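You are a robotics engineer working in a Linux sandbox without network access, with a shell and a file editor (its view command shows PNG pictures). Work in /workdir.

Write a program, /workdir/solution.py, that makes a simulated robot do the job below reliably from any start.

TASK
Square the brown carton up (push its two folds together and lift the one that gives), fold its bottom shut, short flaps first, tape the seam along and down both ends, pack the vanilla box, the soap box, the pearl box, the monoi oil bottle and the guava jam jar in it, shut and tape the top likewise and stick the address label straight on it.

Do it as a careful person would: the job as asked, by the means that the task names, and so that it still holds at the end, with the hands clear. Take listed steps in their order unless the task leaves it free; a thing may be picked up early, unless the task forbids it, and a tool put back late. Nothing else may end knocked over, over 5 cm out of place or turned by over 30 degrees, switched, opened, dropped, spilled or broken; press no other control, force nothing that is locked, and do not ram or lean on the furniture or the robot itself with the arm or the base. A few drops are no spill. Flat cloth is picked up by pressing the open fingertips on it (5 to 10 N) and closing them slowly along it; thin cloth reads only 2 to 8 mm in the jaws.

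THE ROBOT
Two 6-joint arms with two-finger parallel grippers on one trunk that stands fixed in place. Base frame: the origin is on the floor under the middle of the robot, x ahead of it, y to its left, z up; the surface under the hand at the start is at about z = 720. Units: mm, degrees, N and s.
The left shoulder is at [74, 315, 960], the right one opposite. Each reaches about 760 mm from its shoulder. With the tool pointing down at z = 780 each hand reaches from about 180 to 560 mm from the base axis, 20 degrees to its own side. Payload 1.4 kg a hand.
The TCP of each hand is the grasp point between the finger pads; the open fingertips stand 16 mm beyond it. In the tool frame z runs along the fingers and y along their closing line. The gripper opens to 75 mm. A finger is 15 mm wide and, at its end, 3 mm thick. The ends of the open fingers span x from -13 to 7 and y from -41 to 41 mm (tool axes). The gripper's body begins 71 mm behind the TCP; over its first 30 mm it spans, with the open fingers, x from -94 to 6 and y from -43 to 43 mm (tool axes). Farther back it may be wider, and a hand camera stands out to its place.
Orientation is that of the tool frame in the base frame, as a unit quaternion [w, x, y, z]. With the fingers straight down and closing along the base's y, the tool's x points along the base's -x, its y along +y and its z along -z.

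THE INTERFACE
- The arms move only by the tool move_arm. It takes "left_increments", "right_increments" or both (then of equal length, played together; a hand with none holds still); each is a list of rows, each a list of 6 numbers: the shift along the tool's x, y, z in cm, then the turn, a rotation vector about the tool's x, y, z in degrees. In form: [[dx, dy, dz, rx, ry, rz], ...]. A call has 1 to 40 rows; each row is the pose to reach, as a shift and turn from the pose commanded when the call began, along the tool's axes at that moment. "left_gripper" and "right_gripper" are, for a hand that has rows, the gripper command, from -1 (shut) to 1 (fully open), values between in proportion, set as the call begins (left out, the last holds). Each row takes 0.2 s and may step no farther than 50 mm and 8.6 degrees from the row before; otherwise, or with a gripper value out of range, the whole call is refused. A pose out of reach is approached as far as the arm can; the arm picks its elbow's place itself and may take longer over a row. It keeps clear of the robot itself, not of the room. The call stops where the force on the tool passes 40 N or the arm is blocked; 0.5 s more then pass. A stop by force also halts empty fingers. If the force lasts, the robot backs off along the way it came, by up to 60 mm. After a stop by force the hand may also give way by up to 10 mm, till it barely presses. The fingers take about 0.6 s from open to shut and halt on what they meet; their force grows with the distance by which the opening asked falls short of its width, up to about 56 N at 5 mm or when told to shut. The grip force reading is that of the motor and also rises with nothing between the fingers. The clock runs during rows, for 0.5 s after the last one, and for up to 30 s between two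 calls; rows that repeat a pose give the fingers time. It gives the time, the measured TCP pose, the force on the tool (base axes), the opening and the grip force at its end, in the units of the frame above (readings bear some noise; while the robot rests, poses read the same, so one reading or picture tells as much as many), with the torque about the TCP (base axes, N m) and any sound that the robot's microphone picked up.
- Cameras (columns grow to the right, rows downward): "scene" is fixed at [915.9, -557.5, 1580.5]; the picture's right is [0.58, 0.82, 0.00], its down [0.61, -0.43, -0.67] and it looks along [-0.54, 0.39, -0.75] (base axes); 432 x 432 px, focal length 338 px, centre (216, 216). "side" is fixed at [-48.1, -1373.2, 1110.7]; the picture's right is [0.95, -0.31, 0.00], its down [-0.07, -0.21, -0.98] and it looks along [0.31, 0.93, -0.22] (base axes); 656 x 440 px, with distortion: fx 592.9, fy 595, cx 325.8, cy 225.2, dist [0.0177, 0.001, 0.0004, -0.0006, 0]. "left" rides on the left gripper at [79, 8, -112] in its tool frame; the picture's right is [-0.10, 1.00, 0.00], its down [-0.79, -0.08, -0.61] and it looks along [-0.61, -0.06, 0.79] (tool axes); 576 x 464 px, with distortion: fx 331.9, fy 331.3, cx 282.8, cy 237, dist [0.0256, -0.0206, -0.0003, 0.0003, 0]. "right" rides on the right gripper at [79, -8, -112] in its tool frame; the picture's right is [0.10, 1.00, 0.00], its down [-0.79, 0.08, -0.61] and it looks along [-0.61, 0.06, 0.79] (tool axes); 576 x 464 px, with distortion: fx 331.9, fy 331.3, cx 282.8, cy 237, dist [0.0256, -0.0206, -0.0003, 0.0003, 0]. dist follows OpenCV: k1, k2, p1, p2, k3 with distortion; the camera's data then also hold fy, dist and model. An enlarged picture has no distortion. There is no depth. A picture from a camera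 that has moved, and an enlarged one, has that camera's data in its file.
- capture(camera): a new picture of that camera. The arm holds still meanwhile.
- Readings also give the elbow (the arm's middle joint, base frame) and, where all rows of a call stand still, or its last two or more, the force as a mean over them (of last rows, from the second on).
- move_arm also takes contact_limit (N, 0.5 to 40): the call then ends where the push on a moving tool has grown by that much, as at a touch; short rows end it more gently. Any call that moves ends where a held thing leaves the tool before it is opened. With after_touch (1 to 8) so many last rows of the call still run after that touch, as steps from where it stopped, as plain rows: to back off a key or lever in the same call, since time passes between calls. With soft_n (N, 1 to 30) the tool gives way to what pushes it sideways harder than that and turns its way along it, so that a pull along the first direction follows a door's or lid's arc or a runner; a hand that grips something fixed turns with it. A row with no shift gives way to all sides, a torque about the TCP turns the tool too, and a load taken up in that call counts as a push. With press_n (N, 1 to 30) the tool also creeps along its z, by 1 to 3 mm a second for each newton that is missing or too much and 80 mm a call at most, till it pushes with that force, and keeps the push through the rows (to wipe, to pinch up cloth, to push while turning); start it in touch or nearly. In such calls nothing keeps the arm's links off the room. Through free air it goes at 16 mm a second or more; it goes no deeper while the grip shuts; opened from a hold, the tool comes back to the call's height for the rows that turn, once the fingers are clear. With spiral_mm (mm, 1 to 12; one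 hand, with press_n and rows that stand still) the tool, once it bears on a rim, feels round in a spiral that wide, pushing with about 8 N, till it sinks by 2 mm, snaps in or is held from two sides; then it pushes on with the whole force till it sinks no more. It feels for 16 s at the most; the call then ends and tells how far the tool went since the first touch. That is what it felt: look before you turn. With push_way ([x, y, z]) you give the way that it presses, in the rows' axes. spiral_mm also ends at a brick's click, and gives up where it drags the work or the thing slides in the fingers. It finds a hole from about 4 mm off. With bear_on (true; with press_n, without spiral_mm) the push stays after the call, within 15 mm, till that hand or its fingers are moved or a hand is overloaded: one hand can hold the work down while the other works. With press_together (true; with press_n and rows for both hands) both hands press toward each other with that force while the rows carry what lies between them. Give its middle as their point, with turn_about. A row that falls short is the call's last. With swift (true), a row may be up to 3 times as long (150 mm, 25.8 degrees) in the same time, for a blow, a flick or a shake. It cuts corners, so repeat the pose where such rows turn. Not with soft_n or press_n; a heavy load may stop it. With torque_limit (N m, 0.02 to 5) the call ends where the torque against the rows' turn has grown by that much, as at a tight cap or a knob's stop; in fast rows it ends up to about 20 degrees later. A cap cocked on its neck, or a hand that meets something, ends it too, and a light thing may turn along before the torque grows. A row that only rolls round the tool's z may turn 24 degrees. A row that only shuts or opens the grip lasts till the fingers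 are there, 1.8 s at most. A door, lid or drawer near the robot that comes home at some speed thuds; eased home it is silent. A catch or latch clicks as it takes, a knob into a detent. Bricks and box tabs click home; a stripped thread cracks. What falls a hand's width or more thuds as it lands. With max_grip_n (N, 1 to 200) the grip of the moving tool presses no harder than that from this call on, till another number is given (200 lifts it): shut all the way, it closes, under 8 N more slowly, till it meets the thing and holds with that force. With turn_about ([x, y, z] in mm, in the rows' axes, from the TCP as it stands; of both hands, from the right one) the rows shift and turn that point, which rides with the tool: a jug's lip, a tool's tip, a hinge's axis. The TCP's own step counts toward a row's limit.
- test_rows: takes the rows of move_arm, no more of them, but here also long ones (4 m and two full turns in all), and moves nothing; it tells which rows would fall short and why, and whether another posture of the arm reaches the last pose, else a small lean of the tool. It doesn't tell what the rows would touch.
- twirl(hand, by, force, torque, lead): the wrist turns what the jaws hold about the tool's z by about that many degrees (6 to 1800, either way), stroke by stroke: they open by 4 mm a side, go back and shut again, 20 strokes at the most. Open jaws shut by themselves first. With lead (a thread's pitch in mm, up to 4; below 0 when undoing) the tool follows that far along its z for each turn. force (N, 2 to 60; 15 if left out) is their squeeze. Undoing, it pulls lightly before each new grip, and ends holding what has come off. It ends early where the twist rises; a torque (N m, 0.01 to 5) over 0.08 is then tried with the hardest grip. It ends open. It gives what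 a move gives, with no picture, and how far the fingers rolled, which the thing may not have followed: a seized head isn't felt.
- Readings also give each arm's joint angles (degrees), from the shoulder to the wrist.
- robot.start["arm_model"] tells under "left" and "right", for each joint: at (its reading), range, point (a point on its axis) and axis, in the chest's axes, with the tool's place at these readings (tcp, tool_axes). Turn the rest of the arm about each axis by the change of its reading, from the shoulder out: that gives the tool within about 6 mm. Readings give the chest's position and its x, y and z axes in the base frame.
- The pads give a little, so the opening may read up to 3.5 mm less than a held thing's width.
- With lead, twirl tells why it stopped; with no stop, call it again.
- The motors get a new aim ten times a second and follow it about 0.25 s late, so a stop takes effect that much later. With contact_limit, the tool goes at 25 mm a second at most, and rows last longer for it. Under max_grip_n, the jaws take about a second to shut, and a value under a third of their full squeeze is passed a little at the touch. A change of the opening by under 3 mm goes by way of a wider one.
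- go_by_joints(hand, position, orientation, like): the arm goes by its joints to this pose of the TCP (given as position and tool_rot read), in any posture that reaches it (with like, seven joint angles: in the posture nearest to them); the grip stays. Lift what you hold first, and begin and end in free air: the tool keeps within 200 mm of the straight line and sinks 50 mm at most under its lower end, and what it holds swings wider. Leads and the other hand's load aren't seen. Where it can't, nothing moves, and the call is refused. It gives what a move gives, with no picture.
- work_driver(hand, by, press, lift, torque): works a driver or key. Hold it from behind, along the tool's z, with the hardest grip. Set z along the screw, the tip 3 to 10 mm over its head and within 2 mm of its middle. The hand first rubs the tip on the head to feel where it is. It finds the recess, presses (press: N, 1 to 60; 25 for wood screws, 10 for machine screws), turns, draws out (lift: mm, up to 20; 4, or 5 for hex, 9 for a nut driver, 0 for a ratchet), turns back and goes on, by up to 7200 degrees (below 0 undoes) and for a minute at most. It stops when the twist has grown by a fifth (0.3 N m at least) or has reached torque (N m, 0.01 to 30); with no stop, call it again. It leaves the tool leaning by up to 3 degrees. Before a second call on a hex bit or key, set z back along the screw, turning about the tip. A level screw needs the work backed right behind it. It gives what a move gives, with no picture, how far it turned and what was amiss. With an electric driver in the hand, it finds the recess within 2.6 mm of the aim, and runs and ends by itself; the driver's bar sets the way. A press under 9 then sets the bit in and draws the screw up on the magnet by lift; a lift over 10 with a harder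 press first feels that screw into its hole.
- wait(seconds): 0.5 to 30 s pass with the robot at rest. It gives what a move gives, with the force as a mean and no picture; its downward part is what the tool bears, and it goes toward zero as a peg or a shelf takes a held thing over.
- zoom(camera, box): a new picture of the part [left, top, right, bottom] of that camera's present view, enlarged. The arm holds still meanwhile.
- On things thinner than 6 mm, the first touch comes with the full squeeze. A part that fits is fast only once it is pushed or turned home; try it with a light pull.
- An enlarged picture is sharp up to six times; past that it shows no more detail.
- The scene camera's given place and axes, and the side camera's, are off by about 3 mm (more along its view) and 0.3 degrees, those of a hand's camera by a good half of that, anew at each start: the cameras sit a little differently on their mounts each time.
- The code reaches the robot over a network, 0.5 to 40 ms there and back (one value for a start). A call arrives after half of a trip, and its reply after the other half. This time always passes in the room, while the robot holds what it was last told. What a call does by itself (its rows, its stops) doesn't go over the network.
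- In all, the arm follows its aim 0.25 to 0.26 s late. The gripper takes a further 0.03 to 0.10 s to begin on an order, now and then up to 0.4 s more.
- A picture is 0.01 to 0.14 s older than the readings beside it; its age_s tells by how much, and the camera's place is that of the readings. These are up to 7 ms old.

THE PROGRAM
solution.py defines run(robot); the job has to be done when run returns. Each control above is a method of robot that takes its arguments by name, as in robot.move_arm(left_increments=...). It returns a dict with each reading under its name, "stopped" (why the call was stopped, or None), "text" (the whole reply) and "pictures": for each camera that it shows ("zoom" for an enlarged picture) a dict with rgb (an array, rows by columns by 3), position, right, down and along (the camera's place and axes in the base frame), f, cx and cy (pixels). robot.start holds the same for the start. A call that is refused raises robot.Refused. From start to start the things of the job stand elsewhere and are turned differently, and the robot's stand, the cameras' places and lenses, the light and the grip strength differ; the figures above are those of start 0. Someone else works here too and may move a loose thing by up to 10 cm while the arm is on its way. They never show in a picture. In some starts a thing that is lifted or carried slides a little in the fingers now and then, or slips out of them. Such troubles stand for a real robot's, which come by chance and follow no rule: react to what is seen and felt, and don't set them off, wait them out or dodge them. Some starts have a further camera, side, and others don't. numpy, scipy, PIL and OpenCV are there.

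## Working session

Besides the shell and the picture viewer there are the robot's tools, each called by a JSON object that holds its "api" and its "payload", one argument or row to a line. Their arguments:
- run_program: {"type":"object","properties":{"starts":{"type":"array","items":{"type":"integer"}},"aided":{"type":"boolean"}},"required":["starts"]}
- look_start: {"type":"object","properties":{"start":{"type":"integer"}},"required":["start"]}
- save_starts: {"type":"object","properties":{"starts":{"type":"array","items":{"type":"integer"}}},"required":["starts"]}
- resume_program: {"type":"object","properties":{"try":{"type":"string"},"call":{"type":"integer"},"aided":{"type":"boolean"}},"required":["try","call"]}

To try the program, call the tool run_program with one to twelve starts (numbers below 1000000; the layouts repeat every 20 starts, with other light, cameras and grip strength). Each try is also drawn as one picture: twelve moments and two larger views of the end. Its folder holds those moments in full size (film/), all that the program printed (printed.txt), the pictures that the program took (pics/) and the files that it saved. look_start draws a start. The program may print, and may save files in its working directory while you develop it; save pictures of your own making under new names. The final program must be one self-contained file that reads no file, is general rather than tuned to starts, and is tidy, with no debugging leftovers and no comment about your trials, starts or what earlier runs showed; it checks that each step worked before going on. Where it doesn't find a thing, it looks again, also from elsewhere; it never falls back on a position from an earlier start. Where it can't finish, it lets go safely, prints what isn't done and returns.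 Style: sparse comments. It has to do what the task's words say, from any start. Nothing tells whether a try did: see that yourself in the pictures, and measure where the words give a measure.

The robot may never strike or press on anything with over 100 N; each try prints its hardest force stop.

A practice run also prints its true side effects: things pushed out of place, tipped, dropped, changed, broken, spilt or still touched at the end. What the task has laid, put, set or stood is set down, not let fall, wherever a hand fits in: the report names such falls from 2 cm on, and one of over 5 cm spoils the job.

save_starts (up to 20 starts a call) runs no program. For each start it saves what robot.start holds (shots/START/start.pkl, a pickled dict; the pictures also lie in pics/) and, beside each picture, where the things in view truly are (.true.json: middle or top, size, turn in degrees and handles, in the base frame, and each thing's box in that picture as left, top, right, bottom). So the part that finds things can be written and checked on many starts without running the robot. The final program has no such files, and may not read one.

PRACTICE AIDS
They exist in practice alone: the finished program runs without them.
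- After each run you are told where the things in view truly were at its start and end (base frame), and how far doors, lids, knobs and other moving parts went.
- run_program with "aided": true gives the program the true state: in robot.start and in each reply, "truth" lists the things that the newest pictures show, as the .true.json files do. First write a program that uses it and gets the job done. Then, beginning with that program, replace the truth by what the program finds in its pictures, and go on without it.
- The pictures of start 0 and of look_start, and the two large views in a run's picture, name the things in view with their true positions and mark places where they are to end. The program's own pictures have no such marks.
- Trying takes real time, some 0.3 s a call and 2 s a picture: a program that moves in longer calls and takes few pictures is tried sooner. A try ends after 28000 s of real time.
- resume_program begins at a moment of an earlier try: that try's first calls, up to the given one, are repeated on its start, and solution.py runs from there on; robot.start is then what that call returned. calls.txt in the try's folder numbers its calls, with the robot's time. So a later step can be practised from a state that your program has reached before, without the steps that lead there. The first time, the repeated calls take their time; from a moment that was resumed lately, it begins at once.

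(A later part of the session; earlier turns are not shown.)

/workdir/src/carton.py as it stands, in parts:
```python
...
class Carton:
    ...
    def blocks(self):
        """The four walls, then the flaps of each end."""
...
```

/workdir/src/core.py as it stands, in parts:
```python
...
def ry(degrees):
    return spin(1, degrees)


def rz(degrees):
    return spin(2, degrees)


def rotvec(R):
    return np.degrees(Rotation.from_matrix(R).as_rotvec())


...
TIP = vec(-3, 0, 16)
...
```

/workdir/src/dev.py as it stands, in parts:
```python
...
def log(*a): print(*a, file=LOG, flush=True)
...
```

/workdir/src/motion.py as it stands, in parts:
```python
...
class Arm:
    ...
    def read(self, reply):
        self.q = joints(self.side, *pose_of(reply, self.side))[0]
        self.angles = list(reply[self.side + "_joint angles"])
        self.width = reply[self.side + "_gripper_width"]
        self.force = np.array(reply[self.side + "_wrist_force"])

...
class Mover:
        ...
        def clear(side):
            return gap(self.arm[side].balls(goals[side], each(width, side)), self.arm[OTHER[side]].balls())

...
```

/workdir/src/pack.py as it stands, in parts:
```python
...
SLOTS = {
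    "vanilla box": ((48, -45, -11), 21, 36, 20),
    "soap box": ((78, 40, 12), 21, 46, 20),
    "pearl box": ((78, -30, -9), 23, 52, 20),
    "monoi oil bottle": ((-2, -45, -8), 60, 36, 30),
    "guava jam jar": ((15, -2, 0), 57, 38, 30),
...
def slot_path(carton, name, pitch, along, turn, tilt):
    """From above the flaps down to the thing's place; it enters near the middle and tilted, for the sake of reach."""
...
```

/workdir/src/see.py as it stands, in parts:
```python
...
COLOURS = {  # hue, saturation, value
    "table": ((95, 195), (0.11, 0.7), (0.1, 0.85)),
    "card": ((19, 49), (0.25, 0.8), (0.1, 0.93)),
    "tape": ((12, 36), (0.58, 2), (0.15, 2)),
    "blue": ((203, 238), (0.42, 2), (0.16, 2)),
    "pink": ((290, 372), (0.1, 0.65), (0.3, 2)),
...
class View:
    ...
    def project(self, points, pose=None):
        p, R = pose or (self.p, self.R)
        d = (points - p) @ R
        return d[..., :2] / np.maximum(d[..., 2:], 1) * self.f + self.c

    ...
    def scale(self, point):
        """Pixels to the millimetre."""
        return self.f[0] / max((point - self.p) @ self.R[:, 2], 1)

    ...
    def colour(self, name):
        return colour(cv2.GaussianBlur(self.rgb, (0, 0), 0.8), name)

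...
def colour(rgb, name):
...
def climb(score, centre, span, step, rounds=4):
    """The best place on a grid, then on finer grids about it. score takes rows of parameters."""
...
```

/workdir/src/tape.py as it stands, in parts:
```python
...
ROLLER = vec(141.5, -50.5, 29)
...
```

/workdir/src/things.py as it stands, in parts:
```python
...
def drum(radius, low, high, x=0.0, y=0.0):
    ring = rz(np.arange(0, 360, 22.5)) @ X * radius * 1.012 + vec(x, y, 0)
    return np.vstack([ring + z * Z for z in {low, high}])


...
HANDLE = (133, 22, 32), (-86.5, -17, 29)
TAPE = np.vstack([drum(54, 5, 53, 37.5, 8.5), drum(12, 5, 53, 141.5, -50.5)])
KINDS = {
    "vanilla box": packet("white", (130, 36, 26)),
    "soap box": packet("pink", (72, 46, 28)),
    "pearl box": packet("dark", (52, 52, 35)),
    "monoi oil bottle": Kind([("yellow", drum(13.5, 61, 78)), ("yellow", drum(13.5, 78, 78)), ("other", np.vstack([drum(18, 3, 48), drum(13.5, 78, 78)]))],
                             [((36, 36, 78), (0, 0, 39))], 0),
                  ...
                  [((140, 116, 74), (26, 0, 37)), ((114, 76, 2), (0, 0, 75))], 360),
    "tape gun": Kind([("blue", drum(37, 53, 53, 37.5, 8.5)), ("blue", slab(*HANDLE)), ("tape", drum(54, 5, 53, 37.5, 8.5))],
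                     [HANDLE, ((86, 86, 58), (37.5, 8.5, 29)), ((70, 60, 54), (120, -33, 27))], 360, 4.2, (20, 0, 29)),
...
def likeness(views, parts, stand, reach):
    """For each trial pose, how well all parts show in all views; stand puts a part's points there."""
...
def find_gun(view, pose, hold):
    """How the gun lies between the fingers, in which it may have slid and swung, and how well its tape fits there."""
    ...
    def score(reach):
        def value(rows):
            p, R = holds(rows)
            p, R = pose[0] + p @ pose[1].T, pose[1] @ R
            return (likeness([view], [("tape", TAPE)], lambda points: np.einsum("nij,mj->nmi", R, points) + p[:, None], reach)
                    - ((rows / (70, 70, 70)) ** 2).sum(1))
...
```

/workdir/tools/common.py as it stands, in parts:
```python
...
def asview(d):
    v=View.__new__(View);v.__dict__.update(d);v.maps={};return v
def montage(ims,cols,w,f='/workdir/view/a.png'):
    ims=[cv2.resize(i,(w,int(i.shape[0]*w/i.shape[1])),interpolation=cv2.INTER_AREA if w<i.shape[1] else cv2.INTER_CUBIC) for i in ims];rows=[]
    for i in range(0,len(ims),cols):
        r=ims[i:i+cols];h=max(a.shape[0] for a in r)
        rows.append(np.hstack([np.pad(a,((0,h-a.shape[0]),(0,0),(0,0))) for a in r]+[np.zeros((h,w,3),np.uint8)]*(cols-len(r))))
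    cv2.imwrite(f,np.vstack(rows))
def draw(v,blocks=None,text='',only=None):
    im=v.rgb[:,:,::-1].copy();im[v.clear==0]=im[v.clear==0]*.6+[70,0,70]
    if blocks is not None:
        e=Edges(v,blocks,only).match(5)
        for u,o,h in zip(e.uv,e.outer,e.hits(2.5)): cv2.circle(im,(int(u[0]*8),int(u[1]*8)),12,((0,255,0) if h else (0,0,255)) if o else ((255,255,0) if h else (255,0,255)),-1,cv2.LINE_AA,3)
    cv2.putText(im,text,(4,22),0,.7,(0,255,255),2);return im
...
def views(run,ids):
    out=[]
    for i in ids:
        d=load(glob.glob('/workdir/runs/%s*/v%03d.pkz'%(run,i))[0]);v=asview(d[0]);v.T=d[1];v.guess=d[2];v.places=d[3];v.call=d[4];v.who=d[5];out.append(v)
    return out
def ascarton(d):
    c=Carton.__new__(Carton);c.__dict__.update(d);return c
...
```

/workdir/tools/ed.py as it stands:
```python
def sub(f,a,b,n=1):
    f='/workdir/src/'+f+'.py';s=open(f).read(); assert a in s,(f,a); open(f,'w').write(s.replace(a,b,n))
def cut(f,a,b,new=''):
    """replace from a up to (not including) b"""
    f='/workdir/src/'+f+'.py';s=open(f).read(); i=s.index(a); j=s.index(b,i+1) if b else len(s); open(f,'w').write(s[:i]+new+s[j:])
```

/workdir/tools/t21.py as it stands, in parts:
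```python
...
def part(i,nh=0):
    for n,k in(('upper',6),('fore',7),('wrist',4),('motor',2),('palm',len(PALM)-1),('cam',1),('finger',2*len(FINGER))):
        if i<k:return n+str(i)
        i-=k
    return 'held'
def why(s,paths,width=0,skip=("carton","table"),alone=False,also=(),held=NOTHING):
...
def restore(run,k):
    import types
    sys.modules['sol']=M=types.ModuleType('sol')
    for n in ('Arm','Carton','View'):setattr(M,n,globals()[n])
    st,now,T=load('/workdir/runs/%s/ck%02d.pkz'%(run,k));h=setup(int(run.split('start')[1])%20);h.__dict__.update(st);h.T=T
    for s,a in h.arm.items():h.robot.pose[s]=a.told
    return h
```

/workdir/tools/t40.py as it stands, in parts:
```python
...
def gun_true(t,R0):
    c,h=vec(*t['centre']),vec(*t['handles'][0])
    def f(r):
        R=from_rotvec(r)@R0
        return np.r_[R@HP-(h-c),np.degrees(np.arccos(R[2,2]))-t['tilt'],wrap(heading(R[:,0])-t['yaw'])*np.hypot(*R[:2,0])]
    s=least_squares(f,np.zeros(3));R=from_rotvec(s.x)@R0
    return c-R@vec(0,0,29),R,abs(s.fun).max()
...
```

```bash
cd /workdir; cat > tools/t42.py <<'E'
exec(open('tools/t40.py').read().split("if __name__")[0])
def gunshots(runs):
    for r in runs:
        ids=[int(x) for x in re.findall(r'GUN v(\d+)',open('runs/%s/log.txt'%r).read())]
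        for v in views(r,ids): yield r,v
def outline(im,v,pose,col):
    for pts in (TAPE,drum(54,5,53,37.5,8.5),drum(12,5,53,141.5,-50.5)):
        cv2.polylines(im,[cv2.convexHull(np.int32(8*v.project(pose[0]+pts@pose[1].T)))],True,col,1,cv2.LINE_AA,3)
if __name__=='__main__':
    ims=[]
    for r,v in gunshots(['064_start21','064_start24','064_start27','064_start29','064_start31']):
        pose,hold,w,aim=v.arms['right'];G=lambda h:(pose[0]+pose[1]@h[0],pose[1]@h[1])
        pt,Rt,res=gun_true(v.T['blue tape gun'],G(hold)[1]);h2,q=find_gun(v,pose,hold);c=ascarton(v.guess)
        e=lambda g:((g[0]+g[1]@ROLLER-pt-Rt@ROLLER)@rz(c.yaw))
        print(r,v.id,'before',e(G(hold)),'after',e(G(h2)),'q %.2f res %.1f'%(q,res),'rot',rotvec(G(hold)[1].T@Rt))
        im=draw(v,None,'%s %d'%(r[4:],v.id));outline(im,v,(pt,Rt),(0,255,0));outline(im,v,G(h2),(0,0,255));ims.append(im)
    montage([ims[k] for k in (0,3,4,5,6,9)],3,576)
E
python3 tools/t42.py
```

```text
064_start21 53 before [-2.3 -5.2  0.6] after [-1.5 10.2  1.6] q 0.28 res 0.5 rot [-0.2  0.3  0.9]
064_start21 109 before [-1.9 -3.   0.5] after [-1.2  8.5  1.2] q 0.30 res 0.2 rot [-0.3 -0.2  0.8]
064_start21 116 before [-0.4 -5.2 -1.4] after [ 0.   3.9 -0.6] q 0.30 res 0.1 rot [-0.7  0.2  0.7]
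064_start21 125 before [ 0.6 -6.5  0.3] after [  6.3  -0.6 -13.3] q 0.26 res 0.2 rot [-0.8  0.7  0.9]
064_start24 53 before [-1.9 -0.9  0.2] after [-2.3  6.8  1.8] q 0.26 res 0.2 rot [-0.8  0.   1.4]
064_start27 56 before [-2.   2.7 -3. ] after [-2.7  3.  -1.3] q 0.30 res 0.5 rot [0.  0.1 0.9]
064_start29 53 before [-1.3  3.  -6.3] after [-1.4 11.9 -4.2] q 0.20 res 0.5 rot [-0.8  0.6  0.7]
064_start29 57 before [ 1.5  4.6 -0.4] after [-0.7 10.6  5.6] q 0.21 res 0.6 rot [-0.3  0.1  0.4]
064_start29 125 before [ 0.1  1.5 -2.3] after [-2.3  8.8  4.9] q 0.23 res 0.4 rot [-0.6  0.4  0.6]
064_start31 50 before [-4.1 -0.6  0.5] after [-4.2  6.7  2. ] q 0.23 res 0.1 rot [1.2 0.4 1.2]
064_start31 125 before [ 0.6  1.4 -6.5] after [-2.6  8.3  1.7] q 0.26 res 0.2 rot [-0.2 -0.1  0.9]
064_start31 132 before [-0.9  1.8 -2.1] after [-1.6  9.6  1.2] q 0.22 res 0.2 rot [-1.   0.3  1.1]
064_start31 139 before [-8.4  0.2  3.6] after [-6.   9.   0.7] q 0.28 res 0.3 rot [-0.2  0.8  1.7]
064_start31 147 before [ 3.6  3.5 -2.1] after [ 3.2  7.3 -0.3] q 0.25 res 0.8 rot [-1.  -0.3  0.4]
064_start31 154 before [-4.5  3.2  6.8] after [-1.4 10.7  1.2] q 0.22 res 0.4 rot [0.2 0.  0.7]
064_start31 161 before [-7.7 -0.8  3.8] after [-5.9  5.8  1.9] q 0.29 res 0.1 rot [1.4 1.4 1.2]
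```

View /workdir/view/a.png

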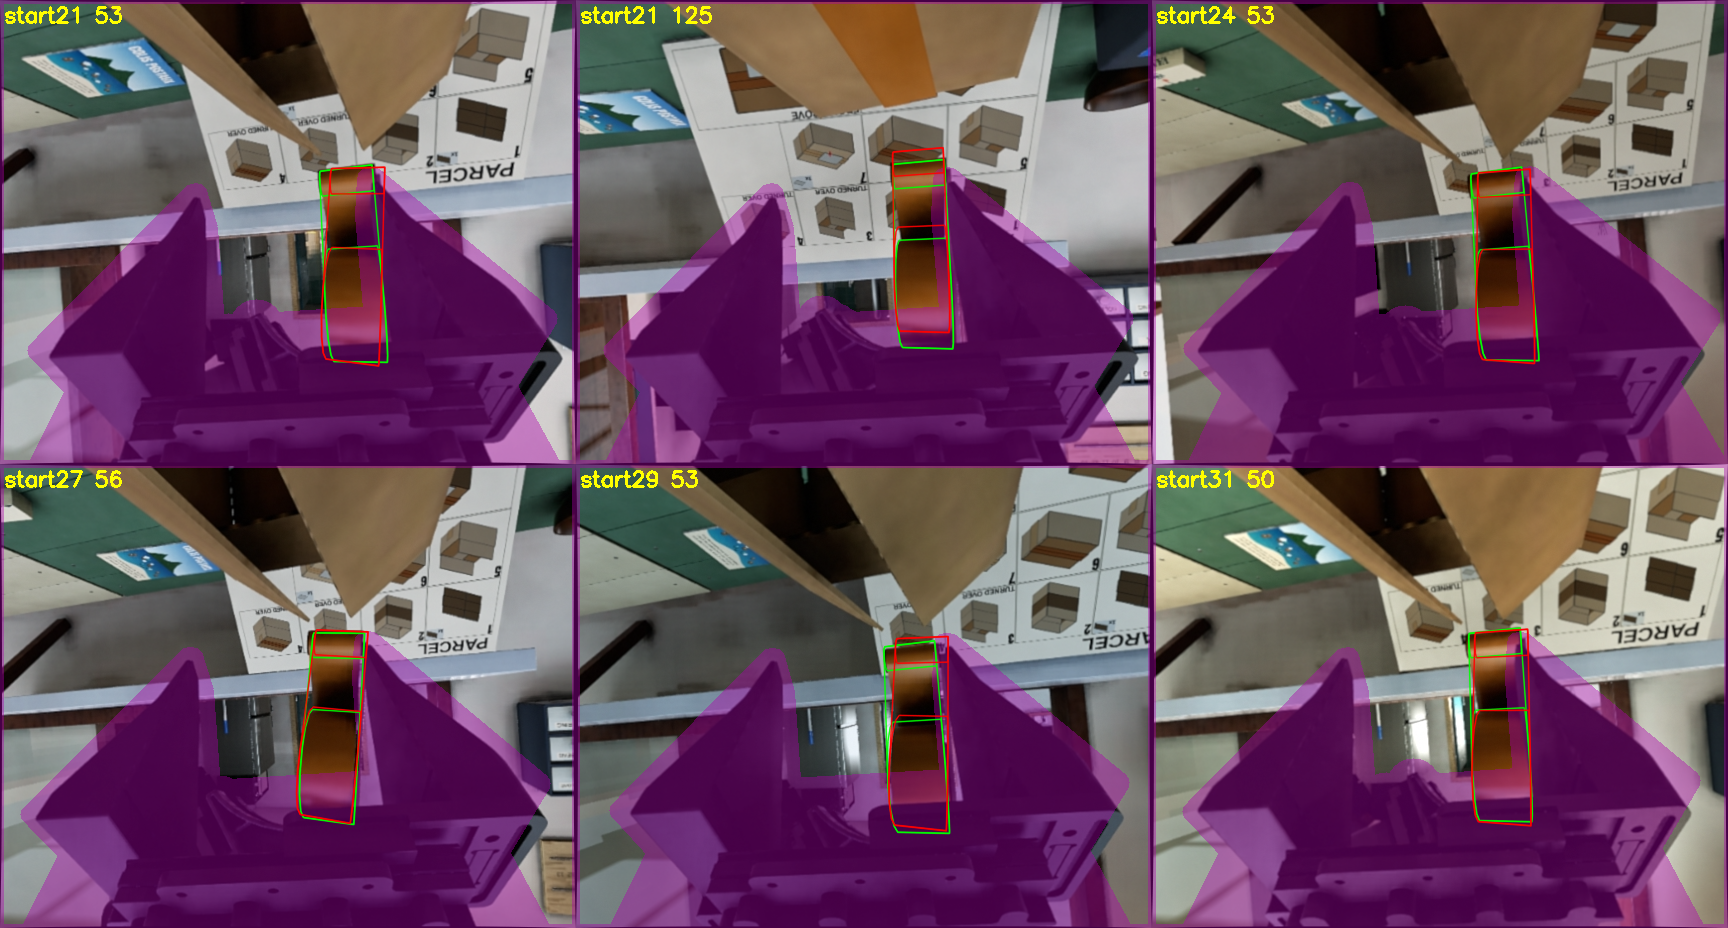

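```bash
cd /workdir; cat > /tmp/a.py <<'E'
exec(open('tools/t42.py').read().split("if __name__")[0])
ims=[]
for r,v in list(gunshots(['064_start21','064_start27','064_start29']))[::2][:4]:
    pose,hold,w,aim=v.arms['right'];G=lambda h:(pose[0]+pose[1]@h[0],pose[1]@h[1])
    pt,Rt,res=gun_true(v.T['blue tape gun'],G(hold)[1])
    u=v.project(pt+Rt@ROLLER).astype(int);print(u, v.project(v.arms['left'][0][0]+v.arms['left'][0][1]@TIP), v.scale(pt+Rt@ROLLER))
    im=v.rgb[u[1]-40:u[1]+200,u[0]-70:u[0]+70,::-1].copy();m=(v.colour('tape')*255).astype(np.uint8)[u[1]-40:u[1]+200,u[0]-70:u[0]+70]
    ims+= [np.clip(im*1.6,0,255).astype(np.uint8),np.dstack([m]*3)]
montage(ims,8,210)
E
python3 /tmp/a.py
```

```text
Traceback (most recent call last):
  File "/tmp/a.py", line 1, in <module>
    exec(open('tools/t42.py').read().split("if __name__")[0])
    ~~~~^^^^^^^^^^^^^^^^^^^^^^^^^^^^^^^^^^^^^^^^^^^^^^^^^^^^^
  File "<string>", line 1
    exec(open('tools/t40.py').read().split("
                                           ^
SyntaxError: unterminated string literal (detected at line 1)
```

View /workdir/view/a.png

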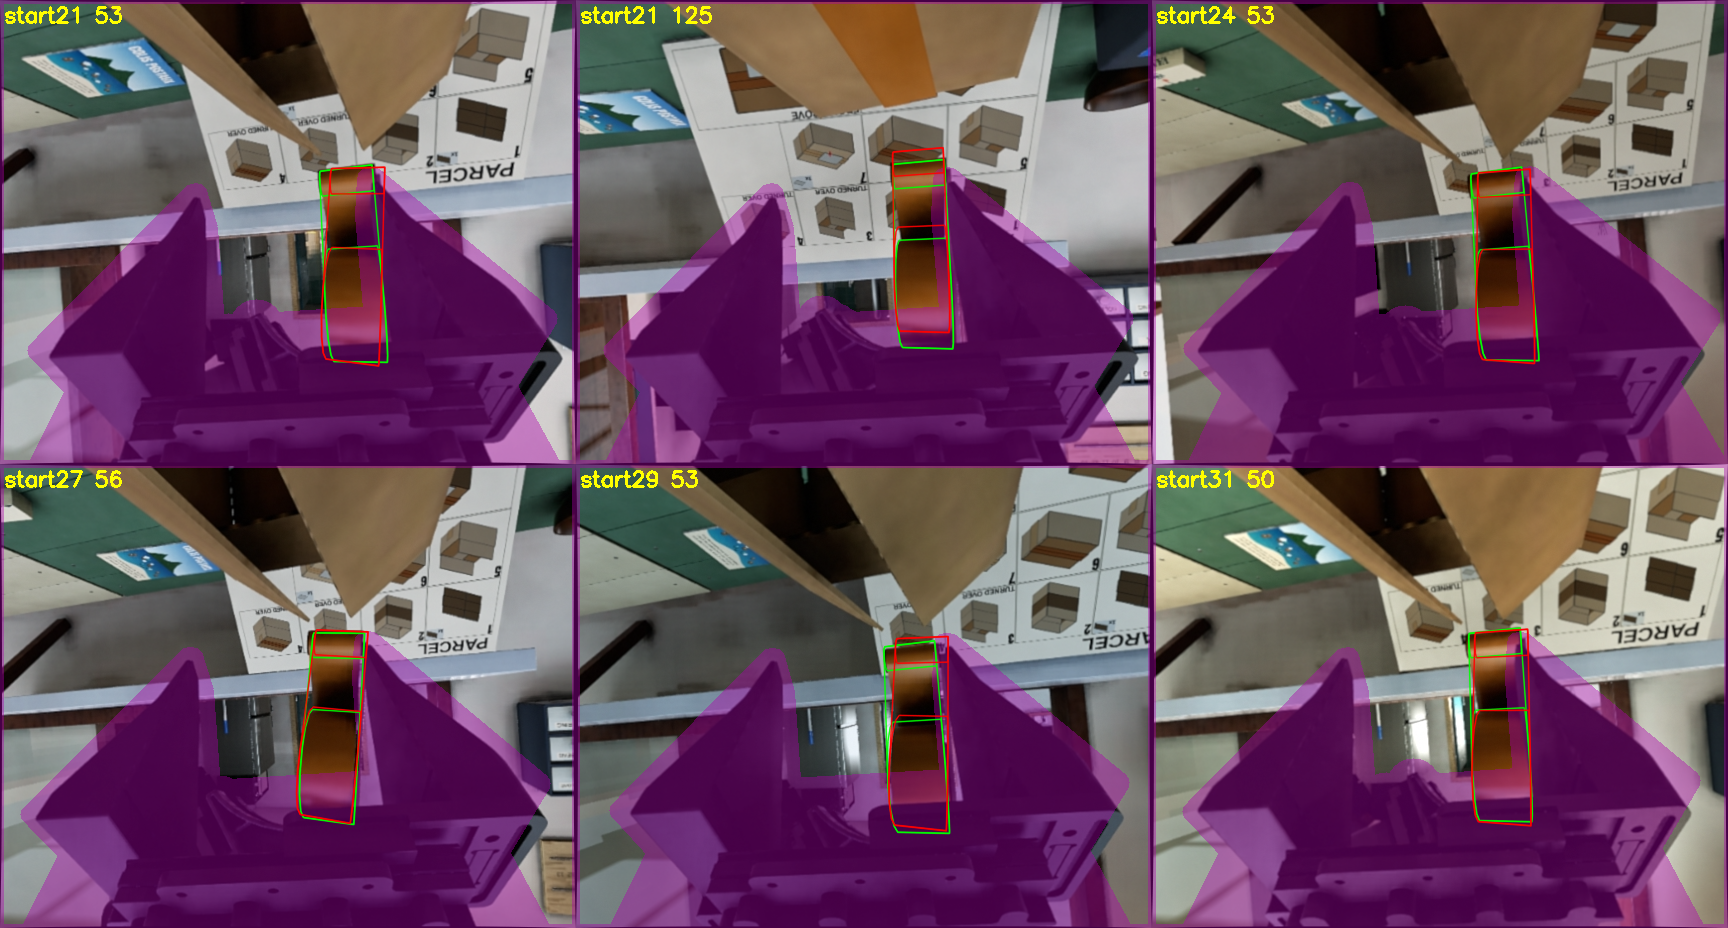

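```bash
cd /workdir; sed -i '1s/.*/__m=__name__;__name__="x";exec(open("tools\/t40.py").read());__name__=__m/' tools/t42.py; sed -i '1s/.*/__name__="x";exec(open("tools\/t42.py").read())/' /tmp/a.py; python3 /tmp/a.py
```

```text
[346 180] [283.3 204.3] 1.049655851210062
[346 182] [283.3 204.3] 0.9943818631195459
[338 181] [279.7 203.9] 1.0283805556474346
[336 192] [284.5 205.1] 1.0193340274681084
```

View /workdir/view/a.png

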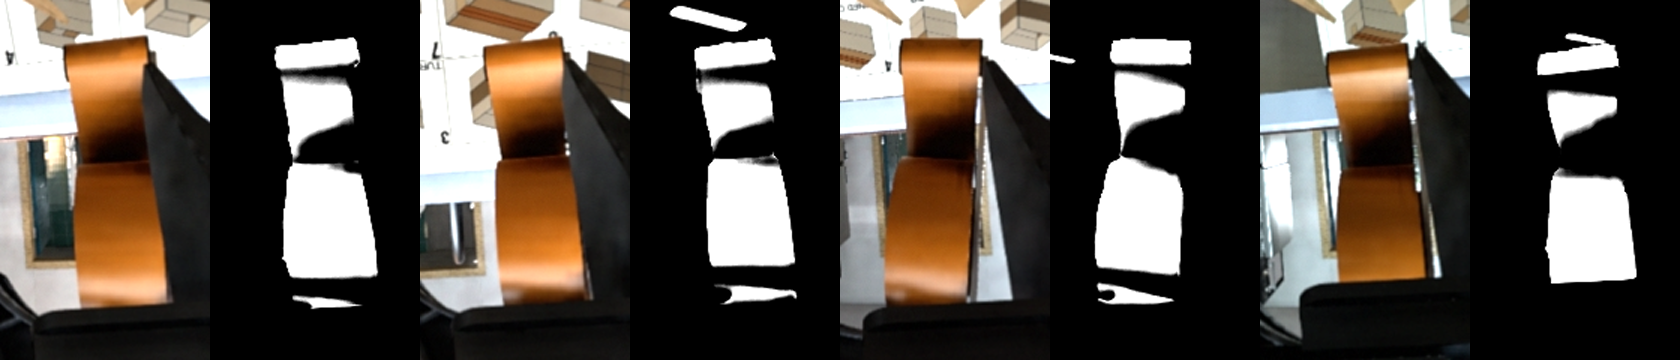

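```bash
cd /workdir; cat > /tmp/a.py <<'E'
__name__="x";exec(open("tools/t42.py").read())
COLOURS['orange']=((10,38),(0.38,2),(0.1,2))
def fg(view,pose,hold,parts,prior=(70,70,70)):
    def holds(rows):
        return ry(rows[:, 2]) @ hold[0] + rows[:, :1] * X + rows[:, 1:2] * Z, ry(rows[:, 2]) @ hold[1]
    def score(reach):
        def value(rows):
            p, R = holds(rows)
            p, R = pose[0] + p @ pose[1].T, pose[1] @ R
            return (likeness([view], parts, lambda points: np.einsum("nij,mj->nmi", R, points) + p[:, None], reach)
                    - ((rows / prior) ** 2).sum(1))
        return value
    row = climb(score(4), (0, 0, 0), (16, 16, 12), (4, 4, 1.5), 1)[0]
    row, quality = climb(score(2), row, (4, 4, 2), (2, 2, 1), 3)
    return tuple(part[0] for part in holds(row[None])), quality
S=list(gunshots(['064_start21','064_start24','064_start27','064_start29','064_start31']))
ROLL,RL=drum(54,5,53,37.5,8.5),drum(12,5,53,141.5,-50.5)
for name,sh,unmask in (('tape','tape',0),('tape unm','tape',1),('orange','orange',0),('orange unm','orange',1)):
  E=[];Q=[]
  for r,v in S:
    v=asview(dict(v.__dict__))
    if unmask: v.clear=np.ones_like(v.clear);v.clear[345:]=0
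    pose,hold,w,aim=v.arms['right'];G=lambda h:(pose[0]+pose[1]@h[0],pose[1]@h[1])
    pt,Rt,res=gun_true(v.T['blue tape gun'],G(hold)[1]);h2,q=fg(v,pose,hold,[(sh,ROLL),(sh,RL)]);c=ascarton(v.guess)
    e=lambda g:((g[0]+g[1]@ROLLER-pt-Rt@ROLLER)@rz(c.yaw));E.append(e(G(h2)));Q.append(q)
  E=np.array(E);print(name,'mean',E.mean(0),'sd',E.std(0),'max',abs(E).max(0),'q %.2f..%.2f'%(min(Q),max(Q)))
E
OMP_NUM_THREADS=1 python3 /tmp/a.py
```

```text
tape mean [-1.3 -1.3 -2. ] sd [3.  1.5 3.2] max [7.  5.  8.7] q 0.25..0.37
tape unm mean [-0.8 -0.3 -2.9] sd [3.2 1.6 4.1] max [6.8 3.5 9.6] q 0.30..0.40
orange mean [-2.  -1.5 -0.3] sd [2.6 1.1 1.9] max [6.7 3.2 4.5] q 0.24..0.41
orange unm mean [-2.  -0.5 -0.2] sd [2.7 1.6 1.9] max [6.5 3.  4.2] q 0.29..0.43
```

```bash
cd /workdir; python3 - <<'E'
exec(open('tools/ed.py').read())
sub('see','''    "blue": ((203''','''    "orange": ((10, 38), (0.38, 2), (0.1, 2)),
    "blue": ((203''')
sub('things','''TAPE = np.vstack([drum(54, 5, 53, 37.5, 8.5), drum(12, 5, 53, 141.5, -50.5)])
''','''ROLL = drum(54, 5, 53, 37.5, 8.5)
TAPE = ("orange", ROLL), ("orange", drum(12, 5, 53, 141.5, -50.5))
''')
sub('things','("tape", drum(54, 5, 53, 37.5, 8.5))','("tape", ROLL)')
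sub('things','[("tape", TAPE)]','TAPE')
E
sed -n 372,450p runs/064_start31/log.txt | cut -c1-180
```

```text
  find pearl box [505.7 382.7 -12.5] 0.26 v[87, 88]
m362 t647 arrive/travel l e-1,1,2 F-5,-1,-3  
  find pearl box [503.  384.8 -11.6] 0.38 v[88, 89]
  choose pack/plan_pack ['34', '-14'] 11
  choose take_good/plan_pick ['-12'] 11
m364 t649 arrive/travel l e-1,-2,-4 F2,0,0  
  find pearl box [507.9 388.  -12.6] 0.46 v[90]
m366 t651 take_good/pick l e1,1,1 F-3,0,1  
m367 t651 pick/settle l e1,0,1 F-2,0,1  
m368 t653 take_good/pick l e-4,-2,-2 F1,1,0  
m369 t653 pick/settle l e5,1,3 F-2,0,2  
m370 t654 pick/settle l e-2,-1,-3 F2,0,-1  
  grip left 51.0
m372 t658 take_good/pick l e-1,-1,-3 F0,1,-1 w51  pear=508,385,777,-12,0
m373 t659 take_good/pick l e-1,-2,-4 F-2,0,-2 w51  pear=507,384,837,-12,0
  choose plan/plan_slot ['0', '0'] 11
m374 t663 arrive/travel l e0,-1,2 F0,0,0 w51  pear=393,-6,966,-68,1
  SAW v92 22/77 upright [370.8  49.8 -66.9] w87 2,-2,-3,1 90,90,90,90 off 20 
  choose plan/plan_slot ['0', '0'] 12
m377 t665 arrive/travel l e2,-2,3 F-2,2,-2 w51  pear=403,-25,967,-66,1
  SAW v94 76 upright [371.5  49.9 -66.6] w87 2,-2,-3,1 90,90,90,90 off 1 
m380 t667 pack/stow l e2,-3,4 F0,0,1 w51  
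m381 t668 stow/settle l e-1,2,-1 F0,0,0 w51  pear=400,-22,962,-66,1
m382 t668 stow/settle l e0,1,-1 F-1,0,0 w51  
m383 t672 pack/stow l e-1,1,-1 F0,0,2 w51  pear=376,-31,768,-66,9
m384 t672 lower/settle l e-1,1,-1 F0,0,-1 w51  
m385 t673 lower/settle l e0,1,-1 F2,0,0 w51  
m386 t675 stow/lower l e-1,1,1 F0,1,3 w51  pear=375,-32,749,-66,9
m388 t679 pack/stow l e0,-2,-4 F0,0,-2  pear=374,-33,745,-66,0 soap=432,-4,741,-75,0
  choose pack/plan_pack ['4', '0'] 9
  choose take_good/plan_pick ['23'] 70
m389 t684 arrive/travel l e2,0,0 F0,0,1  
  find monoi oil bottle [429.5 461.8  23.5] 0.66 v[95]
m391 t686 take_good/pick l e1,0,1 F0,0,1  
m392 t686 pick/settle l e1,-1,0 F0,-1,1  
m393 t687 pick/settle l e-2,0,-4 F1,0,0  
m394 t688 take_good/pick l e-2,2,0 F2,0,1  
m395 t689 pick/settle l e1,-1,1 F-2,-1,0  
m396 t690 pick/settle l e1,1,0 F0,0,1  
  grip left 34.3
m398 t693 take_good/pick l e-1,0,-4 F-1,0,-2 w34  mono=429,461,795,39,0
m399 t694 take_good/pick l e0,0,-5 F-1,-1,-2 w34  mono=430,461,854,39,0
  choose plan/plan_slot ['0', '0'] 9
m400 t700 arrive/travel l e1,0,-7 F0,0,0 w34  mono=370,51,974,-51,1
  SAW v97 76 upright [372.8  50.4 -65.8] w88 1,-2,-2,0 90,90,90,90 off 2 
m403 t701 pack/stow l e1,-1,-1 F-1,1,-2 w34  mono=372,48,980,-50,0
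m404 t702 stow/settle l e1,-3,-1 F1,0,-1 w34  
m405 t703 stow/settle l e2,-2,0 F0,0,0 w34  
m406 t706 pack/stow l e-2,3,4 F0,1,1 w34  mono=334,40,791,-50,9
m407 t707 lower/settle l e-1,1,0 F0,0,0 w34  mono=335,38,786,-50,8
m408 t708 stow/lower l e-1,1,-1 F1,1,3 w34  mono=335,38,764,-50,8
m410 t713 pack/stow l e4,-2,-3 F-3,2,-2  mono=332,37,763,-50,0
  choose pack/plan_pack ['4', '0'] 15
  choose take_good/plan_pick ['2'] 24
m411 t716 arrive/travel l e0,-1,1 F0,0,2  
  find guava jam jar [284.  309.7   2.3] 0.46 v[98]
m413 t718 take_good/pick l e-2,1,-1 F0,-1,1  
m414 t719 pick/settle l e2,-1,1 F0,-1,0  
m415 t719 pick/settle l e-2,1,1 F0,0,0  
m416 t721 take_good/pick l e-3,1,0 F0,-1,0  
m417 t721 pick/settle l e2,0,-1 F-1,-2,-1  
m418 t722 pick/settle l e-4,1,-1 F2,0,-1  
  grip left 38.3
m420 t726 take_good/pick l e0,0,-1 F0,1,-3 w38  guav=293,311,793,147,1
m421 t727 take_good/pick l e-1,0,0 F0,1,-3 w38  guav=291,310,854,147,1
  choose plan/plan_slot ['0', '12'] 15
m422 t731 arrive/travel l e0,1,-2 F-2,3,-2 w38  guav=389,13,973,78,12
  SAW v100 69/73/67 upright [376.3  50.8 -65.5] w88 -1,-3,0,0 90,90,90,90 off 3 
m425 t736 pack/stow l e-1,1,-1 F-1,1,-2 w38  
m426 t737 stow/settle l e0,1,-1 F-2,2,-2 w38  guav=392,13,974,79,12
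m427 t740 pack/stow l e1,-1,9 F-2,2,6 w38  guav=384,28,788,79,1
m428 t741 lower/settle l e1,-1,8 F-1,0,9 w38  
m429 t742 lower/settle l e2,0,8 F-3,2,11 w38  
m430 t743 stow/lower l e2,-1,27 F-4,3,20 w38  
  ! 744.5 ['the left forearm leant on something, up to 20 N', 'stopped in row 1 (left hand): the arm was blocked (forearm on something outside); the commanded pose is now the measu
m432 t747 pack/stow l e0,0,-3 F-1,1,-2  guav=375,41,747,-9,97 soap=437,-10,741,-70,0
== ck08 call 432 t747 cpu 39 02:29:05
== 8 to_short
  choose to_short/bring ['391', '0', '-90'] 28
```

```bash
cd /workdir; grep -n "bring\|SAW" runs/064_start31/log.txt | sed -n 18,36p | cut -c1-150; cat > /tmp/a.py <<'E'
exec(open('tools/t21.py').read())
for run in ('064_start31','064_start21','064_start29','063_start22'):
    h=restore(run,8);c=h.carton;print(run,c.place,c.flaps[0])
    for name in list(SLOTS)[1:]:
        grip=(4,0) if not KINDS[name].period else (40,-6)
        for tilt in (0,12):
            path=slot_path(c,name,*grip,0,tilt)
            print(name[:5],tilt,why(h,{'left':path},SLOTS[name][2]+8,also=c.blocks()[:8]))
E
python3 /tmp/a.py; python3 tools/m.py 064_start31 'film/*' 4 450
```

```text
136:  SAW v46 79 legs [ 409.2 -107.4    5.2] w92 -1,89,2,88 1,7,0,0 off 1 
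170:  SAW v49 76/76 legs [ 407.7 -103.3    4.6] w92 53,89,53,88 4,6,2,0 off 2 
222:  SAW v51 94 legs [ 402.9 -102.9    5. ] w93 90,90,90,90 3,5,1,0 off 2 
229:  SAW v56 92 legs [ 407.7 -102.     5.2] w93 83,90,92,90 4,7,5,-1 off 5 
246:  SAW v57 85 upright [405.8 -42.3   1.2] w89 2,-2,-1,4 90,90,90,90 off 2 
249:  choose pack_all/bring ['396', '-100', '30'] 14
265:  SAW v61 71/66/71 upright [406.9 -42.2   1.6] w88 1,-4,-2,4 90,90,90,90 off 1 
271:  choose pack_all/bring ['396', '100', '-30'] 12
272:  choose bring/step_toward ['0', '0', '0'] 18
276:  SAW v63 79 upright [ 409.5  -41.4 -178.7] w86 0,2,0,-4 90,90,90,90 off 3 
277:m275 t522 bring/drag r e-1,1,-2 F1,1,1  
280:m278 t524 bring/drag r e1,2,7 F1,1,2  
282:m280 t531 bring/drag r e3,0,0 F1,2,1  brow=321,54,777,74,90 ftf=0 vani=456,48,741,76,0
283:m281 t532 bring/drag r e2,0,2 F0,1,-1  
284:m283 t535 bring/drag r e1,-2,1 F1,0,-2  
285:  SAW v65 67/69/64 upright [ 402.9   32.1 -105. ] w87 0,1,1,-4 90,90,90,90 off 3 
286:  choose bring/step_toward ['0', '-30', '0'] 17
290:  SAW v67 80 upright [ 400.5   32.  -104.5] w87 1,3,-1,-4 90,90,90,90 off 2 
291:m290 t547 bring/drag l e-1,-1,1 F0,1,0  
064_start31 [376.3  50.8 -65.5] [-1.4 -2.6  0.5  0. ]
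soap  0 5 also2 l#3 finger8 | 6 also5 l#4 finger23 | 7 also6 l#3 finger8
soap  12 5 also2 l#3 finger8 | 6 also5 l#4 finger23 | 7 also6 l#3 finger8
pearl 0 6 also5 l#4 finger23 | 9 also0 l#3 finger38 | 10 also4 l#3 finger38
pearl 12 6 also5 l#4 finger23 | 9 also0 l#3 finger38 | 10 also4 l#3 finger38
monoi 0 0 reach l#0 q40,36,50,88,86,-22 sp24 | 3 also7 l#4 cam0 | 8 also4 l#4 finger38
monoi 12 3 also7 l#4 cam0 | 8 also4 l#4 finger38 | 10 also0 l#4 finger36
guava 0 -6 reach l#0 q41,42,42,91,86,-21 sp15 | 7 also5 l#4 wrist3 | 16 also1 l#4 finger23
guava 12 7 also5 l#4 wrist3 | 16 also1 l#4 finger23 | 20 also7 l#4 cam0
064_start21 [390.6  -6.3 -68.8] [ 1.2 -0.1 -1.1 -0.1]
soap  0 5 also2 l#3 finger8 | 7 also5 l#4 finger53 | 7 also6 l#3 finger8
soap  12 5 also2 l#3 finger8 | 7 also5 l#4 finger53 | 7 also6 l#3 finger8
pearl 0 7 also5 l#4 finger53 | 9 also0 l#3 finger38 | 10 also4 l#3 finger38
pearl 12 7 also5 l#4 finger53 | 9 also0 l#3 finger38 | 10 also4 l#3 finger38
monoi 0 -44 reach l#0 q44,57,14,106,87,-24 sp-22 | 3 also7 l#4 cam0 | 6 also4 l#3 finger38
monoi 12 -1 reach l#0 q43,47,30,89,82,-24 sp4 | 3 also7 l#4 cam0 | 6 also4 l#3 finger38
guava 0 -41 reach l#0 q45,59,14,105,87,-23 sp-33 | 5 also5 l#4 wrist3 | 16 also1 l#4 finger53
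guava 12 -19 reach l#0 q44,57,14,96,82,-23 sp-5 | 5 also5 l#4 wrist3 | 16 also1 l#4 finger53
064_start29 [435.9  86.8 -22.5] [-2.1 -3.5  2.2  2.8]
soap  0 5 also2 l#3 finger8 | 7 also6 l#3 finger8 | 7 also5 l#4 finger23
soap  12 5 also2 l#3 finger8 | 7 also6 l#3 finger8 | 7 also5 l#4 finger23
pearl 0 7 also5 l#4 finger23 | 9 also0 l#3 finger38 | 10 also4 l#3 finger38
pearl 12 7 also5 l#4 finger23 | 9 also0 l#3 finger38 | 10 also4 l#3 finger38
monoi 0 -40 reach l#0 q29,56,14,104,88,7 sp-5 | 0 also7 l#4 cam0 | 8 also4 l#4 finger38
monoi 12 0 also7 l#4 cam0 | 8 also4 l#4 finger38 | 10 also0 l#4 finger36
guava 0 -36 reach l#0 q29,58,14,103,88,6 sp-16 | 6 also5 l#4 wrist3 | 16 also1 l#4 finger23
guava 12 6 also5 l#4 wrist3 | 16 also1 l#4 finger23 | 16 reach l#0 q29,42,41,79,90,6 sp13
063_start22 [409.8 100.  -31.2] [ 3.2 -0.9  0.4  2.3]
soap  0 4 also5 l#4 finger23 | 5 also2 l#3 finger8 | 7 also6 l#3 finger8
soap  12 4 also5 l#4 finger23 | 5 also2 l#3 finger8 | 7 also6 l#3 finger8
pearl 0 5 also5 l#4 finger23 | 9 also0 l#3 finger38 | 10 also1 l#4 finger22
pearl 12 5 also5 l#4 finger23 | 9 also0 l#3 finger38 | 10 also1 l#4 finger22
monoi 0 -5 reach l#0 q31,38,46,90,92,0 sp18 | 0 also7 l#4 cam0 | 5 also4 l#3 finger38
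monoi 12 0 also7 l#4 cam0 | 5 also4 l#3 finger38 | 10 also0 l#4 finger36
guava 0 -15 reach l#0 q31,45,35,94,92,0 sp7 | 5 also5 l#4 wrist3 | 15 also1 l#4 finger23
guava 12 5 also5 l#4 wrist3 | 15 also1 l#4 finger23 | 17 also7 l#3 cam0
/workdir/runs/064_start31 12 (843, 1800, 3)
```

```bash
cd /workdir; for r in 064_start21 064_start29 063_start22 063_start29 063_start25; do echo $r; grep -n "stow/lower" runs/$r/log.txt | cut -c1-150; grep -B4 "stow/lower.*guav" runs/$r/log.txt | cut -c1-120; done; sed -n 292,345p runs/064_start31/log.txt | grep "SAW\|brow" | cut -c1-170
```

```text
064_start21
277:m276 t493 stow/lower r e0,-1,3 F-1,0,3 w35  vani=440,-127,744,0,12
328:m327 t567 stow/lower l e0,-1,2 F-1,1,2 w45  soap=452,-69,746,111,11
350:m348 t600 stow/lower l e-1,-3,6 F0,1,1 w51  pear=389,-93,752,110,10
371:m368 t629 stow/lower l e-2,2,-2 F0,0,2 w34  mono=348,-18,764,-155,8
394:m390 t660 stow/lower l e-1,-1,2 F0,0,-1 w38  guav=391,-22,762,-142,1
m386 t654 stow/settle l e0,-2,2 F3,-3,1 w38  guav=407,-57,979,-143,24
m387 t657 pack/stow l e3,-5,3 F1,0,-1 w38  guav=396,-26,785,-142,2
m388 t658 lower/settle l e-4,4,-8 F4,-2,0 w38  guav=389,-16,773,-142,2
m389 t658 lower/settle l e-2,1,0 F-1,1,-2 w38  guav=390,-20,782,-142,1
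m390 t660 stow/lower l e-1,-1,2 F0,0,-1 w38  guav=391,-22,762,-142,1
064_start29
294:m298 t560 stow/lower r e0,-1,0 F-2,0,1 w35  vani=422,-7,745,166,12
345:m349 t635 stow/lower l e13,-5,13 F-2,0,8 w45  soap=512,82,760,-28,17
371:m374 t675 stow/lower l e4,-6,11 F0,0,3 w51  pear=504,25,757,69,8
394:m396 t709 stow/lower l e-1,2,-1 F0,0,3 w34  mono=414,52,764,-74,8
417:m418 t740 stow/lower l e0,0,1 F0,0,4 w38  guav=455,76,760,88,2
m414 t734 stow/settle l e0,-2,3 F-2,1,-4 w38  guav=475,68,980,87,14
m415 t735 stow/settle l e0,1,-1 F3,-1,1 w38  guav=474,72,974,88,13
m416 t738 pack/stow l e1,0,-1 F1,0,-1 w38  guav=456,75,779,87,2
m417 t738 lower/settle l e0,1,0 F-2,1,-1 w38  
m418 t740 stow/lower l e0,0,1 F0,0,4 w38  guav=455,76,760,88,2
063_start22
275:m281 t518 stow/lower r e4,-1,11 F-3,-2,8 w35 ftf=-2 vani=410,-60,758,165,21
322:m330 t596 stow/lower l e1,0,4 F-2,2,2 w45 soap=496,94,748,151,13
352:m359 t649 stow/lower l e-3,0,1 F-1,0,2 w51 brow=366,25,777,150,90 pear=459,37,748,-32,8
372:m380 t678 stow/lower l e-1,0,-2 F0,-1,0 w34 mono=388,69,768,-26,7
392:m401 t707 stow/lower l e-2,1,2 F0,0,0 w37 guav=419,93,758,121,2
m397 t701 stow/settle l e-3,0,-7 F2,-2,0 w37 guav=432,85,966,121,9
m398 t704 pack/stow l e-2,0,-2 F-1,0,0 w37 guav=418,91,775,121,2
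m399 t705 lower/settle l e1,0,-2 F1,0,-2 w37 guav=422,92,775,122,2
m400 t706 lower/settle l e-2,1,-1 F0,0,-2 w37 guav=419,93,777,121,3
m401 t707 stow/lower l e-2,1,2 F0,0,0 w37 guav=419,93,758,121,2
063_start29
274:m283 t519 stow/lower r e-4,-3,-2 F0,0,3 w35 ftf=0 vani=417,-10,744,164,12
323:m334 t595 stow/lower l e3,-4,7 F-2,2,6 w45 soap=486,90,746,-32,13
347:m359 t634 stow/lower l e2,-2,6 F0,0,3 w51 pear=457,34,748,62,8
370:m383 t666 stow/lower l e1,0,0 F0,-1,0 w34 mono=380,68,765,-82,8
394:m408 t698 stow/lower l e2,-4,6 F0,1,3 w37 guav=416,86,760,80,1
m404 t692 stow/settle l e0,-1,4 F-1,0,-2 w37 guav=432,77,975,80,13
m405 t695 pack/stow l e3,-2,2 F1,1,-2 w37 guav=417,87,777,81,1
m406 t695 lower/settle l e-2,4,-2 F1,-1,-1 w37 guav=412,95,773,80,1
m407 t696 lower/settle l e1,-2,-3 F3,-2,-2 w37 guav=415,88,772,80,0
m408 t698 stow/lower l e2,-4,6 F0,1,3 w37 guav=416,86,760,80,1
063_start25
m295 t555 bring/drag l e1,0,-1 F3,-1,0  brow=290,35,778,111,90 vani=401,112,740,113,0
  SAW v69 74/72/74 upright [364.6  68.8 -69.1] w87 3,0,-1,0 90,90,90,90 off 6 
  SAW v73 76 upright [365.3  68.7 -68.9] w87 1,0,-3,0 90,90,90,90 off 1 
m330 t610 pack/stow l e0,-2,-2 F0,0,1 w45  brow=298,13,778,114,90 soap=428,-4,766,-74,24 vani=406,95,740,116,0
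```

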